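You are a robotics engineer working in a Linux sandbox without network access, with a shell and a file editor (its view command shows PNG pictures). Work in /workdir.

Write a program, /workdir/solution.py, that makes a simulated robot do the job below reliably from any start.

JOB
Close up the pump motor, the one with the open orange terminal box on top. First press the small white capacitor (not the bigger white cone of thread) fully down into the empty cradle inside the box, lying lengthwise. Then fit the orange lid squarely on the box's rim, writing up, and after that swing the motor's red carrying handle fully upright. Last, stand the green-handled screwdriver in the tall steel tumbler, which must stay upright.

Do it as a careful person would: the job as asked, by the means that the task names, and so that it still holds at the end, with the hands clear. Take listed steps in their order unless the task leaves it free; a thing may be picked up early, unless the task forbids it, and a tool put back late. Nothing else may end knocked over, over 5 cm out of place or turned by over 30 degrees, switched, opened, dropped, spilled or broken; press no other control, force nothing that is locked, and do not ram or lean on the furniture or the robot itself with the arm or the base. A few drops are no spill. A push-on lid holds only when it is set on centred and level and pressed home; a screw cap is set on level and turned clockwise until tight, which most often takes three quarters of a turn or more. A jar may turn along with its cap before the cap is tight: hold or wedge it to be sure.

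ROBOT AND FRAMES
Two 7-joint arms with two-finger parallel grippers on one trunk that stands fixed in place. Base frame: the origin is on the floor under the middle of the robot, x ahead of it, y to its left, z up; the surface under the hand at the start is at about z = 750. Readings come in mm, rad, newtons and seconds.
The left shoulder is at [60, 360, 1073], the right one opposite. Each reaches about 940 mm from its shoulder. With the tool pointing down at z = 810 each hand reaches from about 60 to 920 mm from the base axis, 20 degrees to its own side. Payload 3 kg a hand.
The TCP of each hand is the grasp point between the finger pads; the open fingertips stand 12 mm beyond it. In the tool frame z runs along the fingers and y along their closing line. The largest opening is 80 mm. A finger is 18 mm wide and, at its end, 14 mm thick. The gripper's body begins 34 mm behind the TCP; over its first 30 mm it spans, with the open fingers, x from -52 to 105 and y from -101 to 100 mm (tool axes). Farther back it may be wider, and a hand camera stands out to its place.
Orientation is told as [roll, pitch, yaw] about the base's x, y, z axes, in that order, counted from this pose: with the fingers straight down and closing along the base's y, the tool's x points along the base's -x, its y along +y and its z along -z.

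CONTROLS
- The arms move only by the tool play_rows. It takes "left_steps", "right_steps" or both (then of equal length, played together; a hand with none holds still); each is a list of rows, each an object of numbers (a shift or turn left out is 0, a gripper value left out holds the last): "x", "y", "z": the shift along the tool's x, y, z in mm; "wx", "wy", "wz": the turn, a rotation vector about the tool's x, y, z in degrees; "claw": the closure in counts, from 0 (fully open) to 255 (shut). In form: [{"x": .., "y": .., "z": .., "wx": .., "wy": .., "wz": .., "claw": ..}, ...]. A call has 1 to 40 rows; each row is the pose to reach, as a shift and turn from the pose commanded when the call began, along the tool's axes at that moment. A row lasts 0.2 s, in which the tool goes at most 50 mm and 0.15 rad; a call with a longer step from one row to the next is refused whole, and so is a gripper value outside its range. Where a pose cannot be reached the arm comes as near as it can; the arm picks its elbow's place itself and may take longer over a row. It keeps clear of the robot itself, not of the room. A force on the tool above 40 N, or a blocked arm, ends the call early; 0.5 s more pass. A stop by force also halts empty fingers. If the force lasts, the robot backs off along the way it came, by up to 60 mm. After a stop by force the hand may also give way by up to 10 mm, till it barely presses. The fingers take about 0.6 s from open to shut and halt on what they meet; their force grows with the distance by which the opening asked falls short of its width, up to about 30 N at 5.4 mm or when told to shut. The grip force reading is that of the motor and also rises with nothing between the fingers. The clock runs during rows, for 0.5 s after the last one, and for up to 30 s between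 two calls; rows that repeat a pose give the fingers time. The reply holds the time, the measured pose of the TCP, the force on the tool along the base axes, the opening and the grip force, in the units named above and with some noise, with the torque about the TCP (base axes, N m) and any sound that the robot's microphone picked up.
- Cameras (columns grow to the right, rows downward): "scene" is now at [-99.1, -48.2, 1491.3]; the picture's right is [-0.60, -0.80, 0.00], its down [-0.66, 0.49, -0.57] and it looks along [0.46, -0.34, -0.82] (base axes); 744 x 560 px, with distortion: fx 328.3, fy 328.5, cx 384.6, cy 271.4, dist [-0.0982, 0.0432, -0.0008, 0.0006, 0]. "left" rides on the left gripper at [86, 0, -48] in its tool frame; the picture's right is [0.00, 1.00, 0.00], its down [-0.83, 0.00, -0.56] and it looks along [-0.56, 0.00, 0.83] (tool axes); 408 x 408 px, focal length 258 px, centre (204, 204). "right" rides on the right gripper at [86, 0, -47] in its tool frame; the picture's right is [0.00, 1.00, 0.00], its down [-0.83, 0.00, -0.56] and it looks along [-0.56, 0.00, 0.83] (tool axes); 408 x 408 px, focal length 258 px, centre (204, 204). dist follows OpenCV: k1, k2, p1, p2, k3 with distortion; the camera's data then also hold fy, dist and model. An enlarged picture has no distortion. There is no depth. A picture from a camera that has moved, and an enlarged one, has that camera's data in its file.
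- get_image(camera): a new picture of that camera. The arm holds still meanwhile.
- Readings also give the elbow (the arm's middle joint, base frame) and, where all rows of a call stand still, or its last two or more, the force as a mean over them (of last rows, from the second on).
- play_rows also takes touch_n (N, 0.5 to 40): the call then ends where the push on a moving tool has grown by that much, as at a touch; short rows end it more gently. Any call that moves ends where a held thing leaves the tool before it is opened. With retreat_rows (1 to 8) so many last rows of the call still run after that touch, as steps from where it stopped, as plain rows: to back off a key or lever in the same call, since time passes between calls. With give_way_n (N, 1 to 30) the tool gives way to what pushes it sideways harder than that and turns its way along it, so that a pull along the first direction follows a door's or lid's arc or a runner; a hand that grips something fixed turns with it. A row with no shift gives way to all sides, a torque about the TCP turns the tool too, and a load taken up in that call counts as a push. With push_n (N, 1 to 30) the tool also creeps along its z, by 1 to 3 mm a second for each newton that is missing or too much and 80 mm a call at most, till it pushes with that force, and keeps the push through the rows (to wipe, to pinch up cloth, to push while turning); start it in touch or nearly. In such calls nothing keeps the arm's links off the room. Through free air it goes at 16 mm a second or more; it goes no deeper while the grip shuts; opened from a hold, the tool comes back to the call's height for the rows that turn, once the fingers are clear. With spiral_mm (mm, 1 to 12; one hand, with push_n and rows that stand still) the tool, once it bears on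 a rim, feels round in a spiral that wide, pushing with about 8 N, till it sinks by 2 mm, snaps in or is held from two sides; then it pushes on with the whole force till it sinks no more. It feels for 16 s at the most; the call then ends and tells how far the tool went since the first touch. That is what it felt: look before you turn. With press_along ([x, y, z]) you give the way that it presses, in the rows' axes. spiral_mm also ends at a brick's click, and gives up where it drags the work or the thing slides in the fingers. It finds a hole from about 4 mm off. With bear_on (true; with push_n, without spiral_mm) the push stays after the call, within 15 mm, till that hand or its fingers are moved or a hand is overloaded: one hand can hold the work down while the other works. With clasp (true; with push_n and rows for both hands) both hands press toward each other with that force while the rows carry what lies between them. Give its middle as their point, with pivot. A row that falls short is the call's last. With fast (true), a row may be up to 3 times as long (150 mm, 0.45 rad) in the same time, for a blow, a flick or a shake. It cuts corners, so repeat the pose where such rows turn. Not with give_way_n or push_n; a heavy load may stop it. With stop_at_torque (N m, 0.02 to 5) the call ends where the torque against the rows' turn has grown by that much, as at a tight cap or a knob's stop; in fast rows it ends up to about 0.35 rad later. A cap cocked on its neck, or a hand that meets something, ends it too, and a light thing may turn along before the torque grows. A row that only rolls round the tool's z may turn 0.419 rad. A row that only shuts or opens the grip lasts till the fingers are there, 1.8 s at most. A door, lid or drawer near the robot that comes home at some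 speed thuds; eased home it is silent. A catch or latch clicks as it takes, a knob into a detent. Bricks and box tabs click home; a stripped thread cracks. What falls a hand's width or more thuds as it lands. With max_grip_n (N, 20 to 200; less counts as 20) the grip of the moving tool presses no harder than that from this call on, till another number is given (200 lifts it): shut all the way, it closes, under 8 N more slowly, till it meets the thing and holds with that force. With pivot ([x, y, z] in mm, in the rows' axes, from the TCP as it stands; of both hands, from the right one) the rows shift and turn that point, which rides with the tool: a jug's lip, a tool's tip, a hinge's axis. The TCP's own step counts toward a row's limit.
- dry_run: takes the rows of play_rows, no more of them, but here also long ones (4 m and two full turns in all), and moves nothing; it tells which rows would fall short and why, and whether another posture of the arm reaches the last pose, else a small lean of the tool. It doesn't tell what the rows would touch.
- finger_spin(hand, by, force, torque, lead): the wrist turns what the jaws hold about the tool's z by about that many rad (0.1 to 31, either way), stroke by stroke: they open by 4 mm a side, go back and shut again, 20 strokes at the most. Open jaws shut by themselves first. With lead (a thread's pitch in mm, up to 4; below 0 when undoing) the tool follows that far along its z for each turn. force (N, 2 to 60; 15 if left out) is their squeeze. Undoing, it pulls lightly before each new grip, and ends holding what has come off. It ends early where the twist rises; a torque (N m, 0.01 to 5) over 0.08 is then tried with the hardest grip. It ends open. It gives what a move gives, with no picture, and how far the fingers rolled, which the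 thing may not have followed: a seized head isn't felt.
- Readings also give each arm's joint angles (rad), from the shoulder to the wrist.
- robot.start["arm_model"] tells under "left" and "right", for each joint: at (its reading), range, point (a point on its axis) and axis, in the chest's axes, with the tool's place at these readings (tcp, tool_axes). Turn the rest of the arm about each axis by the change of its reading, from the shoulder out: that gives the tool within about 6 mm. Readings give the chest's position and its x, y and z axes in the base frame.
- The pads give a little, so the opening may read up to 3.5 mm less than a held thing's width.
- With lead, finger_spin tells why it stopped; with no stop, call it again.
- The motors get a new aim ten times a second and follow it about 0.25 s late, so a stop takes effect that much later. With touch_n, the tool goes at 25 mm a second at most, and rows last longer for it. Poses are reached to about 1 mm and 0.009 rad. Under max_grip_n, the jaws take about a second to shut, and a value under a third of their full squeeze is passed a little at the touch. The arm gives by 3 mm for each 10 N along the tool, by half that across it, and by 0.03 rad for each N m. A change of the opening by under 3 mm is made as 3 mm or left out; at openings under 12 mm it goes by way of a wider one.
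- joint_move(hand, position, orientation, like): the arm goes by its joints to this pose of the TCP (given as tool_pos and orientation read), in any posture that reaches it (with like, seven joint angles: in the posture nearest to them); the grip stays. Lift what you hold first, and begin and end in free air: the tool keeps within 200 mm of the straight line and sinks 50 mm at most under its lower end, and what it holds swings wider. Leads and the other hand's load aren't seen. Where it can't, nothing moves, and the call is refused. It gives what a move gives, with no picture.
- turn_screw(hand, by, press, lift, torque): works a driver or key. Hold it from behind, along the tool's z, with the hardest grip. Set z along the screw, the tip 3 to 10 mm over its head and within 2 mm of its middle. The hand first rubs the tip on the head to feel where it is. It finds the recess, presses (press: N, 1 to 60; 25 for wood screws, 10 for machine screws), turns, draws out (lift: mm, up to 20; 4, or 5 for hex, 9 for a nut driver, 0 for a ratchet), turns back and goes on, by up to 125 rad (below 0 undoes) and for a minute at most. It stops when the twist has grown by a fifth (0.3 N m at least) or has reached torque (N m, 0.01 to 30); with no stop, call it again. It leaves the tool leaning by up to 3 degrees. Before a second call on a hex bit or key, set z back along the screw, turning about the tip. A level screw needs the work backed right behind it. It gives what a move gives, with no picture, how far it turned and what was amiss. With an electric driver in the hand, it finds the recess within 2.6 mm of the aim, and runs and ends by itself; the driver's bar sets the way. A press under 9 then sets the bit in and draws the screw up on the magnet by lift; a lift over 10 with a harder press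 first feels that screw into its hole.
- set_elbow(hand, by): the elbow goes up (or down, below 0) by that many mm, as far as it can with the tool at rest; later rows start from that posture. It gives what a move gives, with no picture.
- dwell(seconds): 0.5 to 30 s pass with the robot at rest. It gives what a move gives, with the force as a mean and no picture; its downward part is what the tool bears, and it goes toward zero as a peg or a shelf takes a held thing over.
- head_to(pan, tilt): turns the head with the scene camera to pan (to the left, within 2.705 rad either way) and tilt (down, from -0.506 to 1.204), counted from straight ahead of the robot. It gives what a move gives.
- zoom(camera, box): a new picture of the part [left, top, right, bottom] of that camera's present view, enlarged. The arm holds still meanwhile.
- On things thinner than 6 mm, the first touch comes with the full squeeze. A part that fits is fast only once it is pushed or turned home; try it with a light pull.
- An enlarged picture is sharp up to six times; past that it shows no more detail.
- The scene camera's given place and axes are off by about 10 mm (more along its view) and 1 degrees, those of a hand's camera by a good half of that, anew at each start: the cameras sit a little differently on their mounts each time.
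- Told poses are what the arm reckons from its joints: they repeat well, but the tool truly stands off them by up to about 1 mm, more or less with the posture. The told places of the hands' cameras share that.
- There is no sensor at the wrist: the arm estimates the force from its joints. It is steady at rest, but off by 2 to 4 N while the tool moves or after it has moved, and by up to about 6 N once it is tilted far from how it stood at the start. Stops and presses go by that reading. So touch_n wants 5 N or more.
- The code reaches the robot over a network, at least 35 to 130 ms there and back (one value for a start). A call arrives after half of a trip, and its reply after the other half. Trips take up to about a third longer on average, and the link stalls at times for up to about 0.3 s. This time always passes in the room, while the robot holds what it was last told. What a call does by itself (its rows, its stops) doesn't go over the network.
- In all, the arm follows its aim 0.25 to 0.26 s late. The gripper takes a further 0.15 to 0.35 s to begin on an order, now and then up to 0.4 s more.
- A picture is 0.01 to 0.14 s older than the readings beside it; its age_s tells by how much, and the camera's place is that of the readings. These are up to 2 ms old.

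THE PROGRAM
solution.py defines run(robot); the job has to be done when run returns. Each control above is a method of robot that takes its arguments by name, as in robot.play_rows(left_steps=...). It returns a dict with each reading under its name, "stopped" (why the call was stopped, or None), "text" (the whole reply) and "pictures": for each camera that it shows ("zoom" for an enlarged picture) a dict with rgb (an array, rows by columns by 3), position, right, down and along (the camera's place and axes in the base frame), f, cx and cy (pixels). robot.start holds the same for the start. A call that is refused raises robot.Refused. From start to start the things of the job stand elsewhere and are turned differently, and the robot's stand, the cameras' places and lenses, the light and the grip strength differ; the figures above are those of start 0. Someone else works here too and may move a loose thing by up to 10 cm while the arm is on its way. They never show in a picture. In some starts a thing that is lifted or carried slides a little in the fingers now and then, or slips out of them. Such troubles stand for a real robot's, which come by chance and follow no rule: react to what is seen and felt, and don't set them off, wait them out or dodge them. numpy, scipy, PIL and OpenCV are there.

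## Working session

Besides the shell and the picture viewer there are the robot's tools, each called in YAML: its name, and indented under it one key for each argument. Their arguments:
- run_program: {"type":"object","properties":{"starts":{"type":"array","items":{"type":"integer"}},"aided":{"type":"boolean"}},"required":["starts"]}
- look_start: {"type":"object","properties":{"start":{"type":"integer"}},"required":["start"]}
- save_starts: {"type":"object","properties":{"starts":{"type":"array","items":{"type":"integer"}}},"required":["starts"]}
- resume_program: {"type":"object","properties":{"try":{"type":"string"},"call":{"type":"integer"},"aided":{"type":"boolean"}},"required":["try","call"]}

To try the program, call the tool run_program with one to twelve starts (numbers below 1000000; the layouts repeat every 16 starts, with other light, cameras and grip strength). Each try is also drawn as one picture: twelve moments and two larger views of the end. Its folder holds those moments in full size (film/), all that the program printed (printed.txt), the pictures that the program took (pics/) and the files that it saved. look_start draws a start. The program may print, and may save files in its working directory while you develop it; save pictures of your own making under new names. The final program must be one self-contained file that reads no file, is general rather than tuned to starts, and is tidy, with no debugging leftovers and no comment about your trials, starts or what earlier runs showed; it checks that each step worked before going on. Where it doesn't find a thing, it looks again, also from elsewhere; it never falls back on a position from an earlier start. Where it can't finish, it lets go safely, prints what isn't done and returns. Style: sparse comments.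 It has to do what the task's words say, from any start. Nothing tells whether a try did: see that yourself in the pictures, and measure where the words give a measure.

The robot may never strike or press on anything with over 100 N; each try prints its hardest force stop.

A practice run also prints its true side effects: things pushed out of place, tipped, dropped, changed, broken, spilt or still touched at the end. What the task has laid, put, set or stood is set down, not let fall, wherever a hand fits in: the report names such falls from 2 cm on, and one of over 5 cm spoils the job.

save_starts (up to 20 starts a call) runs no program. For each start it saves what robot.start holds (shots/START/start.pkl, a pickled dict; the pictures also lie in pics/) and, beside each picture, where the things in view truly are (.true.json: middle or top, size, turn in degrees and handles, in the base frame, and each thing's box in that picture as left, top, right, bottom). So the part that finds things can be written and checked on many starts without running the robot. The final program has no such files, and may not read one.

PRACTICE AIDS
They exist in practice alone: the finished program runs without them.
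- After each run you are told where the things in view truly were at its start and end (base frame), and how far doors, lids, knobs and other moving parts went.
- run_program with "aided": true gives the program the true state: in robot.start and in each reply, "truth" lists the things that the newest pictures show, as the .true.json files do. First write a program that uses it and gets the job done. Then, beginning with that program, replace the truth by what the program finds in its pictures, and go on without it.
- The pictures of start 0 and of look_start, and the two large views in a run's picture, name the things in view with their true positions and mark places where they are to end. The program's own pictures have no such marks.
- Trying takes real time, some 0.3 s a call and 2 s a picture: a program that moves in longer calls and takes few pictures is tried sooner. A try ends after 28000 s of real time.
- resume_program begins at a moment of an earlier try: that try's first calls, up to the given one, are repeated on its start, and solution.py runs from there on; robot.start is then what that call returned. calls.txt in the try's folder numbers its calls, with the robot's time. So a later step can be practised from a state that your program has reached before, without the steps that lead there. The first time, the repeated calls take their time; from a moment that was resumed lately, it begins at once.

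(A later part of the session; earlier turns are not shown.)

```bash
cd /workdir; cat src/p3_cam.py src/p4_see.py
```

```text
# ---------------------------------------------------------------- pictures

def read_pixels(image, pixels):
    pixels = np.clip(pixels, -1e4, 1e4).astype(np.float32)
    values = cv2.remap(image, pixels if pixels.ndim == 3 else pixels[None], None, cv2.INTER_LINEAR,
                       borderMode=cv2.BORDER_REPLICATE)
    return values if pixels.ndim == 3 else values[0]


class Picture:
    def __init__(self, data, tool_axes=None, mount=None):
        self.data, self.tool_axes = data, tool_axes
        self.rgb = np.asarray(data['rgb'], np.float32)
        self.focal = np.array([data['f'], data.get('fy') or data['f']], float)
        self.middle = np.array([data['cx'], data['cy']], float)
        self.position, self.axes = self.placed(mount)

    def placed(self, mount):
        position = np.array(self.data['position'], float)
        axes = np.array([self.data[k] for k in ('right', 'down', 'along')], float).T
        if mount is None:
            return position, axes
        return position + self.tool_axes @ mount[:3], from_rotvec(self.tool_axes @ np.radians(mount[3:])) @ axes

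    def project(self, points, mount=None):
        position, axes = (self.position, self.axes) if mount is None else self.placed(mount)
        q = (points - position) @ axes
        xy = q[..., :2] / np.maximum(q[..., 2:], 1e-3)
        if self.data.get('dist') is not None:
            k1, k2 = self.data['dist'][:2]
            r2 = np.minimum((xy ** 2).sum(-1, keepdims=True), 4)
            xy = xy * (1 + k1 * r2 + k2 * r2 ** 2)
        return self.middle + self.focal * xy

    def on_plane(self, pixels, z):
        xy = (np.asarray(pixels, float) - self.middle) / self.focal
        rays = xy @ self.axes[:, :2].T + self.axes[:, 2]
        return self.position + rays * (z - self.position[2]) / rays[..., 2:]

    def covers(self, points, margin=0):
        pixels = self.project(points)
        return ((pixels >= margin) & (pixels <= np.array(self.rgb.shape[1::-1]) - 1 - margin)).all(-1)

    def sample(self, points, image=None):
        return read_pixels(self.rgb if image is None else image, self.project(points))


class Plan:
    """A level grid on which pictures are laid out as seen from straight above."""

    def __init__(self, centre, half, cell, yaw=0.0):
        self.centre, self.cell, self.axes = np.array(centre, float), cell, turn(UP, yaw)
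        self.count = int(half / cell)
        steps = np.arange(2 * self.count + 1)
        self.points = self.at(np.stack(np.meshgrid(steps, steps), -1))

    def at(self, cells):
        return self.centre + (np.asarray(cells, float) - self.count) * self.cell @ self.axes[:, :2].T


def peaks(response, radius, most):
    """Local maxima as (column, row, value), refined to a fraction of a cell."""
    size = 2 * radius + 1
    top = (response == cv2.dilate(response, np.ones((size, size), np.uint8))) & (response > 0)
    top[[0, -1]] = top[:, [0, -1]] = False
    rows, columns = np.nonzero(top)

    def vertex(a, b, c):
        return (a - c) / min(2 * (a - 2 * b + c), -1e-9)

    order = np.argsort(-response[rows, columns])[:most]
    return np.array([(j + vertex(*response[i, j - 1:j + 2]), i + vertex(*response[i - 1:i + 2, j]), response[i, j])
                     for i, j in zip(rows[order], columns[order])]).reshape(-1, 3)


def stereo_heights(first, second, grid):
    """Heights over the bench in the grid's cells, NaN where unseen, from two pictures taken at one level."""
    base = second.position - first.position
    plan = Plan(grid.centre, grid.count * grid.cell + 60, 1.2, bearing(base))
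    pair = [np.pad((255 * (picture.sample(plan.points) / 255) ** 0.6).astype(np.uint8), ((0, 0), (64, 32), (0, 0)))
            for picture in (first, second)]
    matcher = cv2.StereoSGBM_create(-32, 80, 5, P1=600, P2=3600, disp12MaxDiff=1, uniquenessRatio=12,
                                    speckleWindowSize=100, speckleRange=1, mode=cv2.STEREO_SGBM_MODE_HH)
    shift = matcher.compute(*pair)[:, 64:-32] / 16 * plan.cell
    matched, shift = shift > -38, np.maximum(shift, 0)
    points = plan.points + (first.position - plan.points) * (shift / (shift + norm(base[:2])))[..., None]
    points = points[matched & first.covers(points) & second.covers(points)]
    cells = np.round((points - grid.centre)[:, :2] / grid.cell).astype(int) + grid.count
    inside = ((cells >= 0) & (cells <= 2 * grid.count)).all(1)
    cells, size = tuple(cells[inside].T[::-1]), grid.points.shape[:2]
    total, count = np.zeros(size), np.zeros(size)
    np.add.at(total, cells, points[inside, 2] - TABLE)
    np.add.at(count, cells, 1)
    return np.where(count >= 5, total / np.maximum(count, 1), np.nan)


def clutter_cloud(pictures, centre):
    """What stands on the bench round a point, as columns of points."""
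    grid = Plan([centre[0], centre[1], TABLE], 200, 5)
    heights = np.fmin(*[stereo_heights(pictures[0], other, grid) for other in pictures[1:]])
    heights = cv2.medianBlur(np.nan_to_num(heights).clip(0, 180).astype(np.uint8), 3).astype(float)
    return np.vstack([grid.points[heights > depth + 16] + (heights[heights > depth + 16, None] - depth) * UP
                      for depth in range(0, 170, 20)])


# ---------------------------------------------------------------- box and lid: four screw holes

HOLES = np.array([[1, 1, 0], [-1, 1, 0], [-1, -1, 0], [1, -1, 0]]) * [46.5, 34.5, 0]
LID_FLANGE, LID_TOP, LID_LIP = 6.0, 27.0, 3.0


def ramp(x, low, high):
    return np.clip((x - low) / (high - low), 0, 1)


def hue_saturation(rgb):
    hsv = cv2.cvtColor(rgb + 2, cv2.COLOR_RGB2HSV)
    return wrap(hsv[..., 0]), hsv[..., 1], hsv[..., 2]


def warm(rgb):
    hue, saturation, value = hue_saturation(rgb)
    return ramp(saturation, 0.42, 0.62) * ramp(-np.abs(hue - 7), -28, -20) * ramp(value, 35, 55)


def hole_spots(picture, centre, half):
    plan = Plan(centre, half, 0.4)
    rgb = picture.sample(plan.points)
    red = np.log(rgb[..., 0] + 15)
    both = np.dstack([red, red - np.log(rgb[..., 1] + 15)])
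    y, x = np.mgrid[-11:12, -11:12] * plan.cell
    radius, angle = np.hypot(x, y), np.arctan2(y, x)

    def mean(image, kernel):
        return cv2.filter2D(image, -1, (kernel / kernel.sum()).astype(np.float32))

    ring = ramp(radius, 2.1, 2.5) * ramp(-radius, -4.1, -3.7)
    core = mean(red, ramp(-radius, -2.2, -1.8))
    sectors = np.array([mean(both, ring * (np.cos(angle - a) > 0.7)) for a in np.arange(6) * math.pi / 3])
    around, tint = sectors[..., 0], sectors[..., 1].min(0)
    response = (0.6 * around.mean(0) + 0.4 * around.min(0) - core) * ramp(tint, 0.08, 0.25) * (around.min(0) > core)
    found = peaks(response, 5, 40)
    found = found[found[:, 2] > 0.06]
    return plan.at(found[:, :2]), np.minimum(found[:, 2], 0.6)


def hole_pattern(picture, centre, half, slack=0.06):
    """The four holes of box or lid near a point: (middle, yaw, pixels), a missing hole as NaN; or None."""
    spots, strength = hole_spots(picture, centre, half)
    z, model = spots[:, 0] + 1j * spots[:, 1], HOLES[:, 0] + 1j * HOLES[:, 1]
    best, best_score = None, 0
    for i, j in itertools.permutations(range(len(z)), 2):
        factor = (z[i] - z[j]) / (model[0] - model[1])
        if abs(abs(factor) - 1) > slack:
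            continue
        misses = np.abs(z[i] + (model - model[0]) * factor - z[:, None])
        nearest, miss = misses.argmin(0), misses.min(0)
        seen = miss < 1.2 + 25 * slack
        score = ((0.25 + strength[nearest]) * (1 - miss / 6))[seen].sum()
        if seen.sum() >= 3 and score > best_score:
            best, best_score = (nearest, seen), score
    if best is None:
        return None
    nearest, seen = best
    factor, middle = np.linalg.lstsq(np.c_[model, np.ones(4)][seen], z[nearest][seen], rcond=None)[0]
    pixels = np.where(seen[:, None], picture.project(spots[nearest]), np.nan)
    return np.array([middle.real, middle.imag, centre[2]]), math.degrees(np.angle(factor)), pixels


def facing(pattern, yaw):
    """The same pattern, numbered from the end that points nearest to yaw."""
    middle, own, pixels = pattern
    return pattern if abs(wrap(own - yaw)) < 90 else (middle, wrap(own + 180), np.roll(pixels, 2, 0))


def hole_errors(picture, pixels, middle, axes, mount=None):
    scale = norm(picture.position - middle) / picture.focal[0]
    return np.nan_to_num(picture.project(middle + HOLES @ axes.T, mount) - pixels).ravel() * scale


def calibrate(views, middle, yaw):
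    """Mount errors of the hand cameras and the place of the box, from (camera number, picture, pixels)."""
    def errors(x):
        parts = []
        for n, picture, pixels in views:
            e = hole_errors(picture, pixels, [x[12], x[13], RIM], turn(UP, x[14]), x[6 * n:6 * n + 6]).reshape(4, 2)
            parts += [(e - e.mean(0)).ravel() / 0.12, e.mean(0) / 0.3]
        return np.concatenate(parts + [x[:12] / np.tile([6, 6, 6, 0.5, 0.5, 0.5], 2)])

    fit = least_squares(errors, np.r_[np.zeros(12), middle[:2], yaw], loss='soft_l1', f_scale=2)
    misses = np.abs(fit.fun[:-12]).reshape(-1, 10).max(1)
    return fit.x[:12].reshape(2, 6), np.r_[fit.x[12:14], RIM], fit.x[14], misses
```

```bash
cd /workdir; cat src/p5_things.py
```

```text
# ---------------------------------------------------------------- loose things

Thing = collections.namedtuple('Thing', 'centre yaw')
CAPACITOR_RADIUS, CAPACITOR_HALF, CAPACITOR_BLADES = 15.5, 29.0, 6.0
GRIP_RADIUS, DRIVER_TIP, DRIVER_BUTT, DRIVER_AXIS = 12.0, 136.0, 34.0, 10.5
TUMBLER_RADIUS, TUMBLER_HEIGHT, TUMBLER_FLOOR = 37.0, 114.0, 7.0


def turned_body(profile, sides):
    angles = np.arange(sides) * 2 * math.pi / sides
    return np.array([[x, r * math.cos(a), r * math.sin(a)] for x, r in profile for a in angles])


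CAPACITOR_BODY = turned_body([(-29, 14), (-27, 16), (27.5, 16), (29, 14.5)], 24)
DRIVER_BODY = turned_body([(-34, 8.5), (-26, 12), (24, 12), (46, 10.5), (52, 5)], 12)
LID_BODY = np.vstack([lattice([-55, 55], [-43, 43], [LID_LIP, LID_FLANGE]), lattice([-53, 53], [-27, 27], [LID_TOP]),
                      lattice([-39, 39], [-41, 41], [LID_TOP])])


def paleness(rgb):
    return np.sqrt(rgb.min(-1) + 10) / 6


def greenness(rgb):
    return ramp((rgb[..., 1] - np.maximum(rgb[..., 0], rgb[..., 2])) / (rgb[..., 1] + 12), 0.02, 0.3)


def redness(rgb):
    return np.log((rgb[..., 0] + 25) / (rgb[..., 2] + 25)) + 0.5 * np.log(rgb[..., 0] + 25)


def bar_spots(picture, image, plan, length, width, rim=7):
    """Places where the image is high in an oblong and low all round it: (score, thing), the best first."""
    image = picture.sample(plan.points, cv2.GaussianBlur(image, (0, 0), 1.0))
    n = int((math.hypot(length, width) / 2 + 2 * rim) / plan.cell)
    y, x = np.mgrid[-n:n + 1, -n:n + 1] * plan.cell
    yaws, responses = np.arange(0, 180, 10), []
    for angle in np.radians(yaws):
        a, b = x * math.cos(angle) + y * math.sin(angle), y * math.cos(angle) - x * math.sin(angle)
        over_a, over_b = np.abs(a) - length / 2, np.abs(b) - width / 2
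        ends, sides = (np.abs(over_a - rim) < rim * 0.6) & (over_b < 0), (np.abs(over_b - rim) < rim * 0.6) & (over_a < 0)
        inside, *around = [cv2.filter2D(image, -1, (k / k.sum()).astype(np.float32), borderType=cv2.BORDER_REPLICATE)
                           for k in ((over_a < 0) & (over_b < 0), ends & (a > 0), ends & (a < 0),
                                     sides & (b > 0), sides & (b < 0))]
        responses.append(inside - 0.6 * np.mean(around, 0) - 0.4 * np.max(around, 0))
    best, which = np.max(responses, 0) * picture.covers(plan.points, 8), np.argmax(responses, 0)
    return [(score, Thing(plan.at([j, i]), float(yaws[which[round(i), round(j)]])))
            for j, i, score in peaks(best, int(width * 0.7 / plan.cell), 6)]


def fit_outline(picture, image, body, place, x, reaches=(7, 3.5, 2), prior=(0.02, 0.02, 0.02, 2)):
    """Move a convex body, posed by place(x), till its outline lies where the image falls off.

    Blur may grow or shrink the outline a little. Gives x and the share of the outline that was found.
    """
    x = start = np.r_[x, 0.0]
    stiffness = np.square(prior)
    for reach in reaches:
        p, R = place(x)
        scale = picture.focal[0] / norm(picture.position - p)
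        pixels = picture.project(p + body @ R.T)
        hull = cv2.convexHull(pixels.astype(np.float32), returnPoints=False).ravel()
        lengths = np.r_[0, np.cumsum(np.linalg.norm(pixels[np.roll(hull, -1)] - pixels[hull], axis=1))]
        along = (np.arange(120) + 0.5) / 120 * lengths[-1]
        k = np.searchsorted(lengths, along) - 1
        a, b, t = hull[k], np.roll(hull, -1)[k], ((along - lengths[k]) / np.diff(lengths)[k])[:, None]
        own = body[a] * (1 - t) + body[b] * t
        normals = (pixels[b] - pixels[a])[:, ::-1] * [1, -1] / np.diff(lengths)[k][:, None]
        at, offsets = picture.project(p + own @ R.T), np.arange(-reach, reach + 0.01, 0.125)
        lines = at[:, None] + normals[:, None] * (offsets[:, None] + x[-1]) * scale
        smooth, half = cv2.GaussianBlur(image, (0, 0), max(0.6, 0.3 * scale)), normals[:, None] * max(1, 0.6 * scale)
        fall = read_pixels(smooth, lines - half) - read_pixels(smooth, lines + half)
        best = (fall * (1 - 0.4 * (offsets / reach) ** 2)).argmax(1)
        strength, edge = fall[np.arange(120), best], lines[np.arange(120), best]
        weight = ramp(strength / max(np.percentile(strength, 70), 0.12), 0.2, 0.7) * picture.covers(p + own @ R.T, 2)

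        def misses(x):
            p, R = place(x)
            return ((picture.project(p + own @ R.T) - edge) * normals).sum(1) / scale + x[-1]

        for _ in range(6):
            miss = misses(x)
            J = np.array([misses(x + step) - miss for step in np.eye(len(x)) / 100]) * 100
            weighted = J * weight ** 2 / (1 + (4 * miss / reach) ** 2)
            x = x - np.linalg.solve(weighted @ J.T + np.diag(stiffness), weighted @ miss + stiffness * (x - start))
    return x[:-1], float((weight * (np.abs(misses(x)) < 1.0)).mean()) * (abs(x[-1]) < 2)


def fit_lying(picture, image, body, guess, **options):
    def place(x):
        return np.array([x[0], x[1], guess.centre[2]]), turn(UP, x[2])

    x, share = fit_outline(picture, image, body, place, [*guess.centre[:2], guess.yaw], **options)
    return Thing(place(x)[0], x[2]), share


def patch(thing, xs, ys, z=0.0):
    return thing.centre + lattice(xs, ys, [z]) @ turn(UP, thing.yaw).T


def capacitor_spots(picture, centre, half, z=TABLE + CAPACITOR_RADIUS):
    return bar_spots(picture, paleness(picture.rgb), Plan([*centre[:2], z], half, 2.5), 58, 31)


def see_capacitor(picture, centre, half, z=TABLE + CAPACITOR_RADIUS):
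    """The middle of its body and the heading of its blades, or None."""
    pale = paleness(picture.rgb)
    fits = [fit_lying(picture, pale, CAPACITOR_BODY, guess)
            for score, guess in capacitor_spots(picture, centre, half, z)[:3] if score > 0.25]
    for thing, share in sorted(fits, key=lambda fit: -fit[1]):
        rgb = picture.sample(patch(thing, np.arange(-26, 27), np.arange(-11, 12), 11))
        if share > 0.6 and np.median(hue_saturation(rgb[None])[1]) < 0.3:
            return max((thing, Thing(thing.centre, thing.yaw + 180)), key=lambda t: blade_evidence(picture, t, rgb))
    return None


def blade_evidence(picture, thing, body_rgb):
    white = np.percentile(body_rgb, 80, axis=0)
    xs, ys = np.arange(30, 35, 0.5), np.arange(-11, 11, 0.5)
    hue, saturation, value = hue_saturation(picture.sample(patch(thing, xs, ys))[None] / white.astype(np.float32) * 220)
    brass = ramp(-np.abs(hue - 38), -22, -12) * ramp(saturation, 0.3, 0.55) * ramp(value, 35, 70)
    ink = picture.sample(patch(thing, np.arange(19, 26, 0.5), ys, 12)).max(-1) < 0.6 * white.max()
    return min(brass.mean(), 0.08) + 0.5 * min(ink.mean(), 0.08)


def lid_spots(picture, centre, half):
    image = warm(picture.rgb) * (0.5 + 0.5 * ramp(hue_saturation(picture.rgb)[0], 4, 14))
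    return bar_spots(picture, image, Plan([*centre[:2], TABLE + 15], half, 4), 112, 88, rim=12)


def see_lid(picture, centre, half, foot=TABLE):
    """The middle of its foot and its heading, or None."""
    for score, guess in lid_spots(picture, centre, half)[:2] if foot == TABLE else [(1, Thing(centre, 0))]:
        pattern = score > 0.1 and hole_pattern(picture, [*guess.centre[:2], foot + LID_FLANGE], 85, 0.04)
        if pattern:
            return Thing(pattern[0] - LID_FLANGE * UP, pattern[1])
    return None


def driver_spots(picture, centre, half):
    return bar_spots(picture, greenness(picture.rgb), Plan([*centre[:2], TABLE + DRIVER_AXIS], half, 2.5), 84, 23)


def see_driver(picture, centre, half):
    """A point in the middle of the handle's thick part and the heading of the tip, or None."""
    green = greenness(picture.rgb)
    for score, guess in driver_spots(picture, centre, half)[:2]:
        if score > 0.2:
            rough = fit_lying(picture, green, DRIVER_BODY - 9 * EX, guess, reaches=(12, 8))[0]
            fits = [fit_lying(picture, green, DRIVER_BODY, Thing(rough.centre - 9 * heading(yaw), yaw))
                    for yaw in (rough.yaw, rough.yaw + 180)]
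            thing, share = max(fits, key=lambda fit: fit[1] + neck_evidence(picture, green, fit[0]))
            if share > 0.45:
                return thing
    return None


def neck_evidence(picture, green, thing):
    def edges(x):
        return picture.sample(patch(thing, x + np.arange(-3, 4), [-11, -10.3, 10.3, 11]), green).mean()

    return edges(-17) - edges(35)


def wires_by(picture, driver):
    """Points, a square millimetre each, of thin bright things that lie beside the driver's handle."""
    plan = Plan([*driver.centre[:2], TABLE + 6], 50, 1.0, driver.yaw)
    light = np.log(picture.sample(plan.points).max(-1) + 20)
    thin = cv2.morphologyEx(light, cv2.MORPH_TOPHAT, np.ones((11, 11), np.uint8)) > 0.45
    thin[np.abs(np.arange(-50, 51)) < GRIP_RADIUS + 2] = False
    return plan.points[thin]


def box_spots(picture, centre, half):
    plan = Plan([*centre[:2], RIM - 15], half, 5)
    image = picture.sample(plan.points, cv2.GaussianBlur(warm(picture.rgb), (0, 0), 1.5)) * picture.covers(plan.points)
    return [(score, Thing(plan.at([j, i]) + 15 * UP, 0.0))
            for j, i, score in peaks(cv2.GaussianBlur(image, (0, 0), 9), 14, 5)]


def see_box(picture, centre, half):
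    """The hole pattern of the open box, numbered so that the white terminal block lies toward v; or None."""
    pattern = hole_pattern(picture, [*centre[:2], RIM], half, 0.1)
    if pattern is None:
        return None

    def block(yaw):
        points = patch(Thing(pattern[0], yaw), np.arange(-26, 27, 2), np.arange(21, 32, 2), -18)
        return paleness(picture.sample(points)).mean()

    return facing(pattern, max((pattern[1], pattern[1] + 180), key=block))


def crimson(rgb):
    hue, saturation, _ = hue_saturation(rgb)
    blue = (rgb[..., 2] + 4) / (rgb[..., 1] + 4)
    return ramp(blue, 0.75, 1.0) * ramp(saturation, 0.35, 0.55) * ramp(-np.abs(hue), -30, -20)


def handle_angle(pictures, motor):
    """Where on its arc all the pictures show the handle, or None."""
    bend = np.radians(np.arange(0, 90, 10))
    half = np.vstack([lattice(np.arange(2, 38, 4), [0], [HANDLE_RADIUS]),
                      np.c_[38 + 25 * np.sin(bend), 0 * bend, HANDLE_RADIUS - 25 + 25 * np.cos(bend)],
                      lattice([63], [0], np.arange(55, 44, -4))])
    own = np.vstack([half[::-1] * [-1, 1, 1], half])
    angles, offsets = np.arange(-10, HANDLE_FOLDED + 6), np.arange(-13, 14)
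    lines = np.array([motor.centre + (own @ turn(EX, a) - HANDLE_PIVOT * UP) @ motor.axes.T for a in angles])
    weight, scores = np.cos(offsets * math.pi / 15), []
    for picture in pictures:
        across = np.cross(np.gradient(lines, axis=1), lines - picture.position)
        across /= np.linalg.norm(across, axis=2, keepdims=True)
        red = crimson(picture.rgb)
        scores.append(sum(w * picture.sample(lines + o * across, red).mean(1) for o, w in zip(offsets, weight)))
    scores = np.array(scores) / weight[weight > 0].sum()
    best = np.argmax(scores.min(0) + scores.mean(0))
    print('handle angle score',scores[:, best].min().round(2),end=' ')
    return float(angles[best]) if scores[:, best].min() > 0.25 else None


def slid(point, by):
    """A point of a held thing, in the tool frame, after it has slid along x and z and turned about y."""
    return turn(EY, by[2]) @ point + [by[0], 0, by[1]]


def see_held_driver(picture, pose, origin, axes):
    """How the driver has slid between the pads, from a side view; or None."""
    green, (p, R) = greenness(picture.rgb), pose
    xs = np.arange(-30, 48, 4)
    inside = lattice(xs, [0], [-6, 0, 6])
    outside = np.vstack([lattice(xs, [0], [-18, 18]), lattice([-44, -40, 58, 62], [0], [-6, -3, 0, 3, 6])])

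    def place(by):
        return p + R @ slid(origin, by), R @ turn(EY, by[2]) @ axes

    def score(by):
        middle, own = place(by)
        return (picture.sample(middle + inside @ own.T, green).mean()
                - picture.sample(middle + outside @ own.T, green).mean() - norm(by) / 1000)

    rough = max(lattice(range(-20, 21, 5), range(-12, 13, 4), range(-60, 61, 6)), key=score)
    by, share = fit_outline(picture, green, DRIVER_BODY, place, rough, prior=(0.05, 0.05, 0.05, 2))
    print(f'in hand {rough} {score(rough):.2f} {by.round(1)} share {share:.2f}')
    return by if share > 0.3 and score(by) > 0.3 else None


def green_outline(picture, plan):
    """The filled outline of the largest green patch."""
    green = picture.sample(plan.points, greenness(picture.rgb)) > 0.4
    labels = cv2.connectedComponents(green.astype(np.uint8))[1]
    return cv2.findNonZero((labels == 1 + np.bincount(labels.ravel(), minlength=2)[1:].argmax()).astype(np.uint8))


def overlap(first, second):
    if first is None:
        return 0.0
    first, second = (cv2.convexHull(np.float32(points)) for points in (first, second))
    common = cv2.intersectConvexConvex(first, second)[0]
    return common / (cv2.contourArea(first) + cv2.contourArea(second) - common)


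def stands_in(pictures, tumbler):
    """Whether the green in all views has the outline of one driver that stands on the tumbler's floor."""
    foot, plan = np.array([*tumbler.centre[:2], TABLE + TUMBLER_FLOOR]), Plan(tumbler.centre, 90, 1.0)
    seen, best = [green_outline(picture, plan) for picture in pictures], 0
    for way, lean, off in itertools.product(range(0, 360, 6), range(9, 28, 3), (-4, 5, 14, 23)):
        axes = turn(heading(way + 90), lean) @ turn(EY, 90)
        body = foot - off * heading(way) + (DRIVER_BODY - DRIVER_TIP * EX) @ axes.T
        outlines = [picture.on_plane(picture.project(body), plan.centre[2]) - plan.centre for picture in pictures]
        best = max(best, np.mean([overlap(a, b[:, :2] + plan.count) for a, b in zip(seen, outlines)]))
    print(f'stand overlap {best:.2f}')
    return best > 0.6


def tumbler_spots(picture, centre, half):
    """Rings of the size of the tumbler's rim, at its height."""
    plan = Plan([*centre[:2], TABLE + TUMBLER_HEIGHT], half, 1.0)
    rgb = picture.sample(plan.points)
    light = cv2.GaussianBlur(np.log(rgb.mean(-1) + 15), (0, 0), 0.8)
    gx, gy = cv2.Sobel(light, -1, 1, 0) / 8, cv2.Sobel(light, -1, 0, 1) / 8
    size = np.hypot(gx, gy) + 1e-6
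    strong = ramp(size, 0.012, 0.06) * picture.covers(plan.points) * ramp(-hue_saturation(rgb)[1], -0.6, -0.4)
    total = np.zeros_like(light)
    for angle in np.arange(24) * math.pi / 24:
        c, s = math.cos(angle), math.sin(angle)
        edge = cv2.dilate(strong * ramp(np.abs(gx * c + gy * s) / size, 0.9, 0.98), np.ones((2, 2), np.uint8))
        for r in (TUMBLER_RADIUS - 0.3, 0.3 - TUMBLER_RADIUS):
            total += cv2.warpAffine(edge, np.array([[1, 0, -r * c - 0.5], [0, 1, -r * s - 0.5]]), light.shape) / 48
    return [(score, Thing(plan.at([j, i]), 0.0)) for j, i, score in peaks(cv2.GaussianBlur(total, (0, 0), 0.7), 20, 6)]


def see_tumbler(picture, centre, half, least=0.78):
    return next((thing for score, thing in tumbler_spots(picture, centre, half) if score > least), None)
```

```bash
cd /workdir; cat src/p6_plan.py src/p7_look.py
```

```text
# ---------------------------------------------------------------- choosing grips

def crowding(gap, wanted=14):
    return max(0.0, wanted - gap) ** 2 / 10


def hand_gap(option, cloud, least):
    if min(option['arm'].slack(*pose) for leg in option['legs'] for pose in leg) < 0:
        return -math.inf
    gap = 30
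    _, first, *rest = option['legs'][0]
    for pose in [first] + densify(first, rest, 35, 0.2):
        gap = min(gap, clearance(*pose, option['width'], cloud))
        if gap < least:
            break
    return gap


def link_gap(option, tree):
    arm = option['arm']
    plan = arm.plan(option['legs'])
    if plan is None:
        return -math.inf
    return min((np.minimum(tree.query(balls)[0], balls[:, 2] - TABLE - 50) - radii).min()
               for balls, radii in map(arm.chain.links, plan[1]))


def choose(options, cloud, least=3):
    """The cheapest option that is in reach and clear of the cloud, or None.

    An option is a dict with arm, cost, width and legs (lists of poses that the hand passes on straight lines).
    Narrow gaps add to the cost; they are only measured for options that come to the head of the queue.
    """
    queue = sorted((option['cost'], n, 0, option) for n, option in enumerate(options))
    tree, tries = cKDTree(cloud), collections.Counter()
    while queue:
        cost, n, stage, option = heapq.heappop(queue)
        if stage == 2:
            return option
        stance = option['arm'].side, b''.join(leg[-1][1].round(3).tobytes() for leg in option['legs'])
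        if tries[stance] >= 2 or len(tries) >= 150:
            continue
        if stage == 0:
            gap = hand_gap(option, cloud, least)
            if gap >= least:
                heapq.heappush(queue, (cost + crowding(gap), n, 1, option))
        else:
            tries[stance] += 1
            gap = link_gap(option, tree)
            if gap >= 4:
                heapq.heappush(queue, (cost + crowding(gap, 60) / 40, n, 2, option))
    return None


def capacitor_grips(arms, motor, centre, yaw):
    """By its two ends, so that the terminals come to face the contacts."""
    for arm, side, pitch in itertools.product(arms, (90, -90), (0, 12, 25, -12)):
        lean = pitch if abs(pitch) < 20 else 0
        R, placed = tool(yaw + side, pitch), tool(motor.yaw + side, lean)
        p, over = centre + 5 * UP, motor.at(0, -14, 0)
        yield dict(arm=arm, cost=abs(pitch) / 3 + norm(p - arm.shoulder) / 200, width=80, side=side, pitch=lean,
                   legs=[[(p + 75 * UP, R), (p, R)], [(over + 60 * UP, placed), (over, placed)]])


def lid_grips(arms, motor, centre, yaw):
    """By the raised tab at one end, with the lid pointing away from the camera."""
    for arm, end, way, pitch in itertools.product(arms, (0, 180), (0, 180), (0, 10, -10)):
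        R, placed = tool(yaw + end, pitch), tool(motor.yaw + way, pitch)
        p = centre + 20.5 * UP - (48 + abs(pitch) / 8) * heading(yaw + end)
        over = motor.at(0, 0, 19) - 48 * heading(motor.yaw + way)
        yield dict(arm=arm, cost=abs(pitch) + norm(p - arm.shoulder) / 200 + way / 900, width=68, yaw=yaw + end,
                   legs=[[(p + 70 * UP, R), (p, R)], [(over + 60 * UP, placed), (over, placed)]])


def lid_twists(arms, motor, centre, yaw, cloud):
    """Two fingertips on its top turn the lid till the hand has room at one of its ends."""
    away = unit(unit((centre - motor.centre) * [1, 1, 0]) + 0.4 * EX)
    for angle, slide in itertools.product((25, -25, 40, -40, 55, -55, 70, -70), (0, 12, 24)):
        moved = centre + slide * away
        room = max(clearance(*o['legs'][0][1], 68, cloud) for o in lid_grips(arms[:1], motor, moved, yaw + angle)
                   if o['cost'] < 9)
        sweep = min(np.linalg.norm((cloud - moved)[cloud[:, 2] < TABLE + 45, :2], axis=1), default=99) - 62
        if room < 8:
            continue
        for arm, start in itertools.product(arms, range(0, 360, 15)):
            p, q = centre + (LID_TOP + 12) * UP + 8 * away, moved + (LID_TOP + 12) * UP + 8 * away
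            leg = [(p + 50 * UP, tool(start)), (p, tool(start)), (q, tool(start + angle * 0.2)),
                   (q, tool(start + angle * 1.1))]
            cost = abs(angle) / 20 + slide / 8 + crowding(room, 22) + crowding(sweep, 6) + norm(p - arm.shoulder) / 200
            yield dict(arm=arm, cost=cost, width=36, legs=[leg])


def handle_pose(motor, angle, grip):
    """The tool on the handle's bar; it turns less than the handle, which rolls between the pads."""
    tilt = grip['tilt'] - (HANDLE_FOLDED - angle) * 0.6
    R = motor.axes @ turn(EX, -tilt) @ tool(grip['side'], grip['pitch'])
    return motor.bar(angle, grip['u']) - 3 * R[:, 2], R


def handle_grips(arms, motor):
    pitches = (0, 15, 30, 45, 55, -15, -30)
    for arm, side, pitch, tilt, u in itertools.product(arms, (0, 180), pitches, (48, 52, 58, 66), (26, 31, 0)):
        grip = dict(side=side, pitch=pitch, tilt=tilt, u=u)
        swing = [handle_pose(motor, angle, grip) for angle in np.linspace(motor.handle, 0, 6)]
        p, R = swing[0]
        yield dict(grip, arm=arm, cost=abs(pitch) / 12 + abs(tilt - 52) / 10 + crowding(arm.slack(p, R), 15),
                   width=18, legs=[[(p - 55 * R[:, 2], R)] + swing])


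def tumbler_cloud(centre):
    return drum_cloud(TUMBLER_RADIUS, 0, TUMBLER_HEIGHT)[:, ::-1] + [centre[0], centre[1], TABLE]


def standing_poses(arm, tip, along, tumbler, watcher):
    """Ways to stand the driver, whose tip and axis are given in the tool frame.

    It leans on one finger, which lowers it onto the rim as the hand opens.
    """
    across = unit(np.cross(EY, along))
    own = np.c_[along, across, np.cross(along, across)]
    entry = np.array([tumbler[0], tumbler[1], TABLE + TUMBLER_HEIGHT])
    for azimuth, side in itertools.product(range(0, 360, 15), (90, -90)):
        level = heading(azimuth) * math.copysign(1, across[2])
        upright = np.c_[-UP, level, np.cross(-UP, level)] @ own.T
        R = turn(heading(azimuth + side + 90), 15) @ upright
        p = entry + (TUMBLER_FLOOR - TUMBLER_HEIGHT) * UP - 12 * heading(azimuth + side) - R @ tip
        leg = [(entry + 35 * UP - upright @ tip, upright), (entry - 45 * UP - upright @ tip, upright),
               (p + 8 * UP, R), (p, R), (p - 55 * R[:, 2], R)]
        cramp = max(0, arm.slack(*leg[-1]) - CRAMPED + 50) / 15
        screened = max(0, abs(abs(wrap(azimuth - bearing(watcher - entry))) - 75) - 25) / 2
        cost = abs(wrap(azimuth - bearing(tumbler - arm.shoulder))) / 40 + cramp + screened
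        yield dict(arm=arm, cost=cost, width=60, legs=[leg])


def driver_grips(arms, centre, yaw, wires):
    """Across the handle near its butt, clear of wires; the shaft is drawn out backward before it is lifted."""
    along = heading(yaw)
    tip = centre + DRIVER_TIP * along
    stances = [(0, -10), (0, 0), (0, -18), (180, 20), (180, 30)]
    beside = (wires - centre) @ turn(UP, yaw)
    for arm, (flip, pitch), roll, back, draw in itertools.product(arms, stances, (0, 4, 8), (14, 6, -2), (65, 30)):
        inward = heading(bearing(arm.shoulder - centre))
        outward = -math.copysign(1, inward @ heading(yaw + flip + 90))
        R = tool(yaw + flip, pitch, roll * outward)
        p = centre - back * along
        p[2] = TABLE + max(1 + fingertip_depth(R, 34), 6.5 - 12 * R[2, 2])
        p = p + R[:, 1] * [1, 1, 0] * ((centre - p) @ R[:, 1])
        tipped = turn(heading(yaw + 90), 8)
        lifted = tip + 2 * UP + tipped @ (p - tip)
        drawn = lifted - draw * along + inward * draw / 4
        leg = [(p + 70 * UP, R), (p, R), (lifted, tipped @ R), (drawn, tipped @ R),
               (drawn + 110 * UP + 20 * inward - 15 * along, tipped @ R)]
        trodden = np.abs(beside[np.abs(beside[:, 0] - (p + 12 * R[:, 2] - centre) @ along) < 10, 1])
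        tangle = ((trodden < 19).sum() + (trodden < 31).sum()) / 8
        cost = roll ** 2 / 25 + abs(pitch + 10) / 12 + (14 - back) / 4 + (65 - draw) / 4 + tangle
        yield dict(arm=arm, cost=cost + crowding(arm.slack(p, R), 8), width=34, legs=[leg])


def driver_rakes(arms, centre, yaw, distance):
    """The outer finger pulls the handle nearer: from behind it or, at full stretch, pressed on its top."""
    along = heading(yaw)
    depths = ((7, 3, 0), (12, 2, 1), (17, 0, 5), (21, None, 9))
    for arm, way, pitch, roll in itertools.product(arms, range(0, 180, 10), range(-25, 26, 5), range(-21, 22, 3)):
        R = tool(way, pitch, roll)
        out = heading(yaw + 90) * math.copysign(1, heading(yaw + 90) @ (centre - arm.shoulder))
        if abs(R[:, 1] @ out) < 0.6 or R[:, 2] @ out < 0 or arm.slack(centre + 25 * UP - 45 * out, R) < 0:
            continue
        outward = R[:, 1] * np.sign(R[:, 1] @ out)
        for width, (height, margin, penalty) in itertools.product((80, 60, 40), depths):
            finger = lattice([-9, 0, 9], [-7, 0, 7], np.linspace(-12, 12, 9)) @ R.T + (width / 2 + 7) * outward
            corner = finger[np.argmin(finger[:, 2] + 1e-3 * np.abs(finger @ along))]
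            lift = height - DRIVER_AXIS - corner[2]
            if lift + DRIVER_AXIS - fingertip_depth(R, width) < 6:
                continue
            beside = finger[finger[:, 2] + lift < GRIP_RADIUS]
            behind = np.sqrt(np.maximum(GRIP_RADIUS ** 2 - (beside[:, 2] + lift) ** 2, 0)) - beside @ out
            across = -1 - corner @ out if margin is None else behind.max() + margin
            for back in (18, 6, -6):
                p = centre + lift * UP + across * out - (back + corner @ along) * along
                if not 2 < arm.slack(p, R) < 45:
                    continue
                cost = penalty + (abs(pitch) + abs(roll) + abs(back)) / 12 + 8 * (1 - outward @ out)
                closing = min(width - 28, 1.5 * distance)
                for flip in (0, 180):
                    Q = R @ turn(UP, flip)
                    yield dict(arm=arm, cost=cost + crowding(arm.slack(p, R), 8), width=width, on_top=margin is None,
                               closing=closing, pull=closing / 2 * outward - (distance + (margin or 0)) * out,
                               legs=[[(p + 50 * UP - 8 * out, Q), (p, Q)]])


# ---------------------------------------------------------------- looking

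def view_pose(target, distance, yaw, slant=0, aside=15):
    """The camera looks at the target from above, over the tops of the fingers."""
    R = tool(yaw, CAMERA_TILT - aside - slant)
    toward = UP * math.cos(math.radians(slant)) - heading(yaw) * math.sin(math.radians(slant))
    return target + distance * toward - R @ CAMERA_AT, R


def zoom_box(pixels, size):
    low, high = pixels.min(0), pixels.max(0)
    span = size * min(1, max(((high - low) / size).max(), 1 / 6))
    corner = np.clip((low + high - span) / 2, 0, size - span)
    return [int(v) for v in np.r_[corner, corner + span]]


Kind = collections.namedtuple('Kind', 'name spots least see extent paint body share', defaults=[None] * 5)
CAPACITOR = Kind('capacitor', capacitor_spots, 0.3, see_capacitor, (-38, 44, 24, 44), paleness, CAPACITOR_BODY, 0.55)
LID = Kind('lid', lid_spots, 0.12, see_lid, (-66, 66, 54, 42), redness, LID_BODY, 0.35)
DRIVER = Kind('screwdriver', driver_spots, 0.1, see_driver, (-44, 62, 22, 34), greenness, DRIVER_BODY, 0.5)
TUMBLER = Kind('tumbler', tumbler_spots, 0.3, see_tumbler, (-50, 50, 50, 140))
BOX = Kind('terminal box', box_spots, 0.12)


def clutter_round(pictures, kind, thing, motor):
    cloud = clutter_cloud(pictures, thing.centre)
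    q, (back, front, side, top) = (cloud - thing.centre) @ turn(UP, thing.yaw), kind.extent
    own = (q[:, 0] > back) & (q[:, 0] < front) & (np.abs(q[:, 1]) < side) & (cloud[:, 2] < TABLE + top)
    return cloud[~own & ~motor.covers(cloud)]


class Station:
    """The robot at the bench: one arm works while the other stays parked."""

    def __init__(self, robot):
        self.robot, self.state = robot, dict(robot.start)
        self.arms = [Arm(robot, side, self.state) for side in ('left', 'right')]
        self.active, self.motor, self.scene = None, None, None

    def other(self, arm):
        return self.arms[1 - self.arms.index(arm)]

    def free_arm(self):
        return min(self.arms, key=lambda arm: (bool(arm.load), arm is not self.active))

    def park(self, arm):
        """Out of the way; with a load, over the bench."""
        if arm.load:
            arm.park(self.motor.centre + [40, math.copysign(560, arm.shoulder[1]), 165])
        else:
            arm.park(arm.berth)

    def use(self, arm):
        for other in self.arms:
            if other is not arm:
                self.park(other)
        self.active = arm
        return arm

    def snap(self, arm, target=None, radius=None):
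        p, R = arm.pose
        if target is None:
            return Picture(self.robot.get_image(camera=arm.side)['pictures'][arm.side], R, arm.mount)
        q = (target - p) @ R - CAMERA_AT
        data = self.robot.start['pictures'][arm.side]
        scale, size = data['f'] / (q @ CAMERA_ALONG), np.array(np.shape(data['rgb'])[1::-1])
        middle = size / 2 + scale * np.array([q[1], q @ np.cross(CAMERA_ALONG, EY)])
        box = zoom_box(middle + np.array([[-1], [1]]) * radius * scale, size)
        return Picture(self.robot.zoom(camera=arm.side, box=box)['pictures']['zoom'], R, arm.mount)

    def watch(self, arm, target, radius):
        """A view from the side, by a parked hand."""
        arm.travel(arm.berth, tool(bearing(target - arm.berth), -35))
        return self.snap(arm, target, radius)

    def try_over(self, target, distance, arm=None, yaw=None, slant=0, sidestep=0, beside=0):
        """Bring a hand camera over the target, with room for a step to each side. Gives the arm, or None."""
        arms = [arm] if arm else [a for a in self.arms if not a.load]
        arms.sort(key=lambda a: norm(a.shoulder - target) - 120 * (a is self.active))
        for extra, arm in itertools.product((0, 15, 30), arms):
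            first = arm.yaw if yaw is None else yaw
            for change in sorted(range(-160, 181, 20), key=abs):
                p, R = view_pose(target, distance, first + change, slant + extra)
                p = p + beside * R[:, 1]
                p[2] = max(p[2], CRUISE - 15 + max(0, -(arm.carried @ R[2]).min()))
                leg = [(q, R) for q in [p] + self.sidesteps(arm, p, sidestep)]
                if 10 < arm.slack(p, R) < CRAMPED and arm.plan([leg]):
                    self.use(arm).travel(p, R)
                    return arm
        return None

    def go_over(self, *args, **options):
        arm = self.try_over(*args, **options)
        if arm is None:
            raise Failed('no camera can be brought there')
        return arm

    @staticmethod
    def sidesteps(arm, p, length):
        return [p + length * heading(bearing(arm.shoulder - p) + side) for side in (45, -45)]

    def scene_views(self):
        self.use(None)
        if self.scene is None:
            self.state.update(self.robot.head_to(pan=0.0, tilt=0.8))
            self.scene = Picture(self.robot.get_image(camera='scene')['pictures']['scene'])
        for y in (0, -440, 440):
            pixels = self.scene.project(lattice([300, 1020], [y - 300, y + 300], [TABLE, TABLE + 120]))
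            box = zoom_box(pixels, np.array(self.scene.rgb.shape[1::-1]))
            yield Picture(self.robot.zoom(camera='scene', box=box)['pictures']['zoom']), np.array([650, y, TABLE]), 370

    def hand_views(self):
        for x, y in ((480, -420), (780, -380), (780, -40), (480, 0), (480, 400), (780, 340)):
            centre = np.array([x, y, TABLE])
            arm = self.try_over(centre, 480)
            if arm:
                yield self.snap(arm, centre, 270), centre, 240

    def guesses(self, kind, hint):
        """Places worth a close look: the hint, then what the scene camera shows, then what a sweep shows."""
        if hint is not None:
            yield hint
        for views in (self.scene_views, self.hand_views):
            spots = [(score - self.remoteness(thing.centre), thing.centre) for view in views()
                     for score, thing in kind.spots(*view) if score > kind.least and not self.hidden(view[0], thing)]
            tried = []
            for score, centre in sorted(spots, key=lambda spot: -spot[0]):
                if score > 0 and len(tried) < 7 and all(norm(centre - other) > 70 for other in tried):
                    tried.append(centre)
                    yield centre

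    def remoteness(self, point):
        return max(0, min(norm((point - arm.shoulder)[:2]) for arm in self.arms) - 760) / 400

    def hidden(self, picture, thing):
        behind = picture.on_plane(picture.project(thing.centre[None]), RIM - 15)
        return self.motor is not None and self.motor.covers(behind, 0)[0]

    def find(self, kind, hint=None):
        """Where the thing is, a cloud of all else round it, and a picture from above."""
        for guess in self.guesses(kind, hint):
            for _ in range(3):
                arm = self.try_over(guess * [1, 1, 0] + TABLE * UP, 370, sidestep=45)
                thing = arm and kind.see(self.snap(arm, guess, 150), guess, 140)
                if thing is None or norm((thing.centre - guess)[:2]) < 45:
                    break
                guess = thing.centre
            if thing is None:
                continue
            pictures = [self.snap(arm)]
            for p in self.sidesteps(arm, arm.aim[0], 45):
                arm.move(p)
                pictures.append(self.snap(arm))
            if kind is TUMBLER and not all(see_tumbler(picture, thing.centre, 43) for picture in pictures):
                continue
            return thing, clutter_round(pictures, kind, thing, self.motor), pictures[0]
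        raise Failed(f'the {kind.name} is not to be seen')

    def survey(self):
        """Find the box, and measure the hand cameras' mounts against it."""
        for guess in self.guesses(BOX, None):
            arm = self.try_over(guess, 300)
            pattern = arm and see_box(self.snap(arm, guess, 130), guess, 125)
            if pattern:
                break
        else:
            raise Failed('the terminal box is not to be seen')
        middle, yaw, _ = pattern
        views = []
        for arm in sorted(self.arms, key=lambda a: a is not self.active):
            views += itertools.islice(self.box_views(arm, middle, yaw), 3)
        mounts, middle, yaw, misses = calibrate(views, middle, yaw)
        if misses.max() > 8:
            mounts, middle, yaw, _ = calibrate([v for v, miss in zip(views, misses) if miss < misses.max()], middle, yaw)
        for arm, mount in zip(self.arms, mounts):
            arm.mount = mount
        self.motor = Motor(middle, yaw)

    def box_views(self, arm, middle, yaw):
        way = -np.sign(arm.shoulder[1])
        stations = ((0, 200, 28), (85, 280, 25), (170, 200, 0), (120, 240, 12), (40, 320, 0), (0, 260, 10))
        for change, distance, slant in stations:
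            self.go_over(middle, distance, arm, bearing(middle - arm.shoulder) + way * change, slant)
            picture = self.snap(arm, middle, 95)
            pattern = hole_pattern(picture, middle, 85, 0.1)
            if pattern:
                yield self.arms.index(arm), picture, facing(pattern, yaw)[2]

    def sight_holes(self, arm, z):
        """Middle and heading of the four holes, of the box or of the lid on it, or None."""
        motor = self.motor
        for change, distance, slant in ((0, 200, 0), (30, 260, 15), (-30, 330, 0)):
            self.go_over(motor.centre, distance, arm, arm.yaw + change, slant)
            picture = self.snap(arm, motor.centre, distance * 0.5)
            pattern = hole_pattern(picture, [*motor.centre[:2], z], distance * 0.45, 0.04)
            if pattern:
                return Thing(*facing(pattern, motor.yaw)[:2])
        return None

    def sight_box(self, arm):
        box = self.sight_holes(arm, self.motor.centre[2])
        if box is None:
            raise Failed('the terminal box is not to be seen')
        self.motor.place(*box)
```

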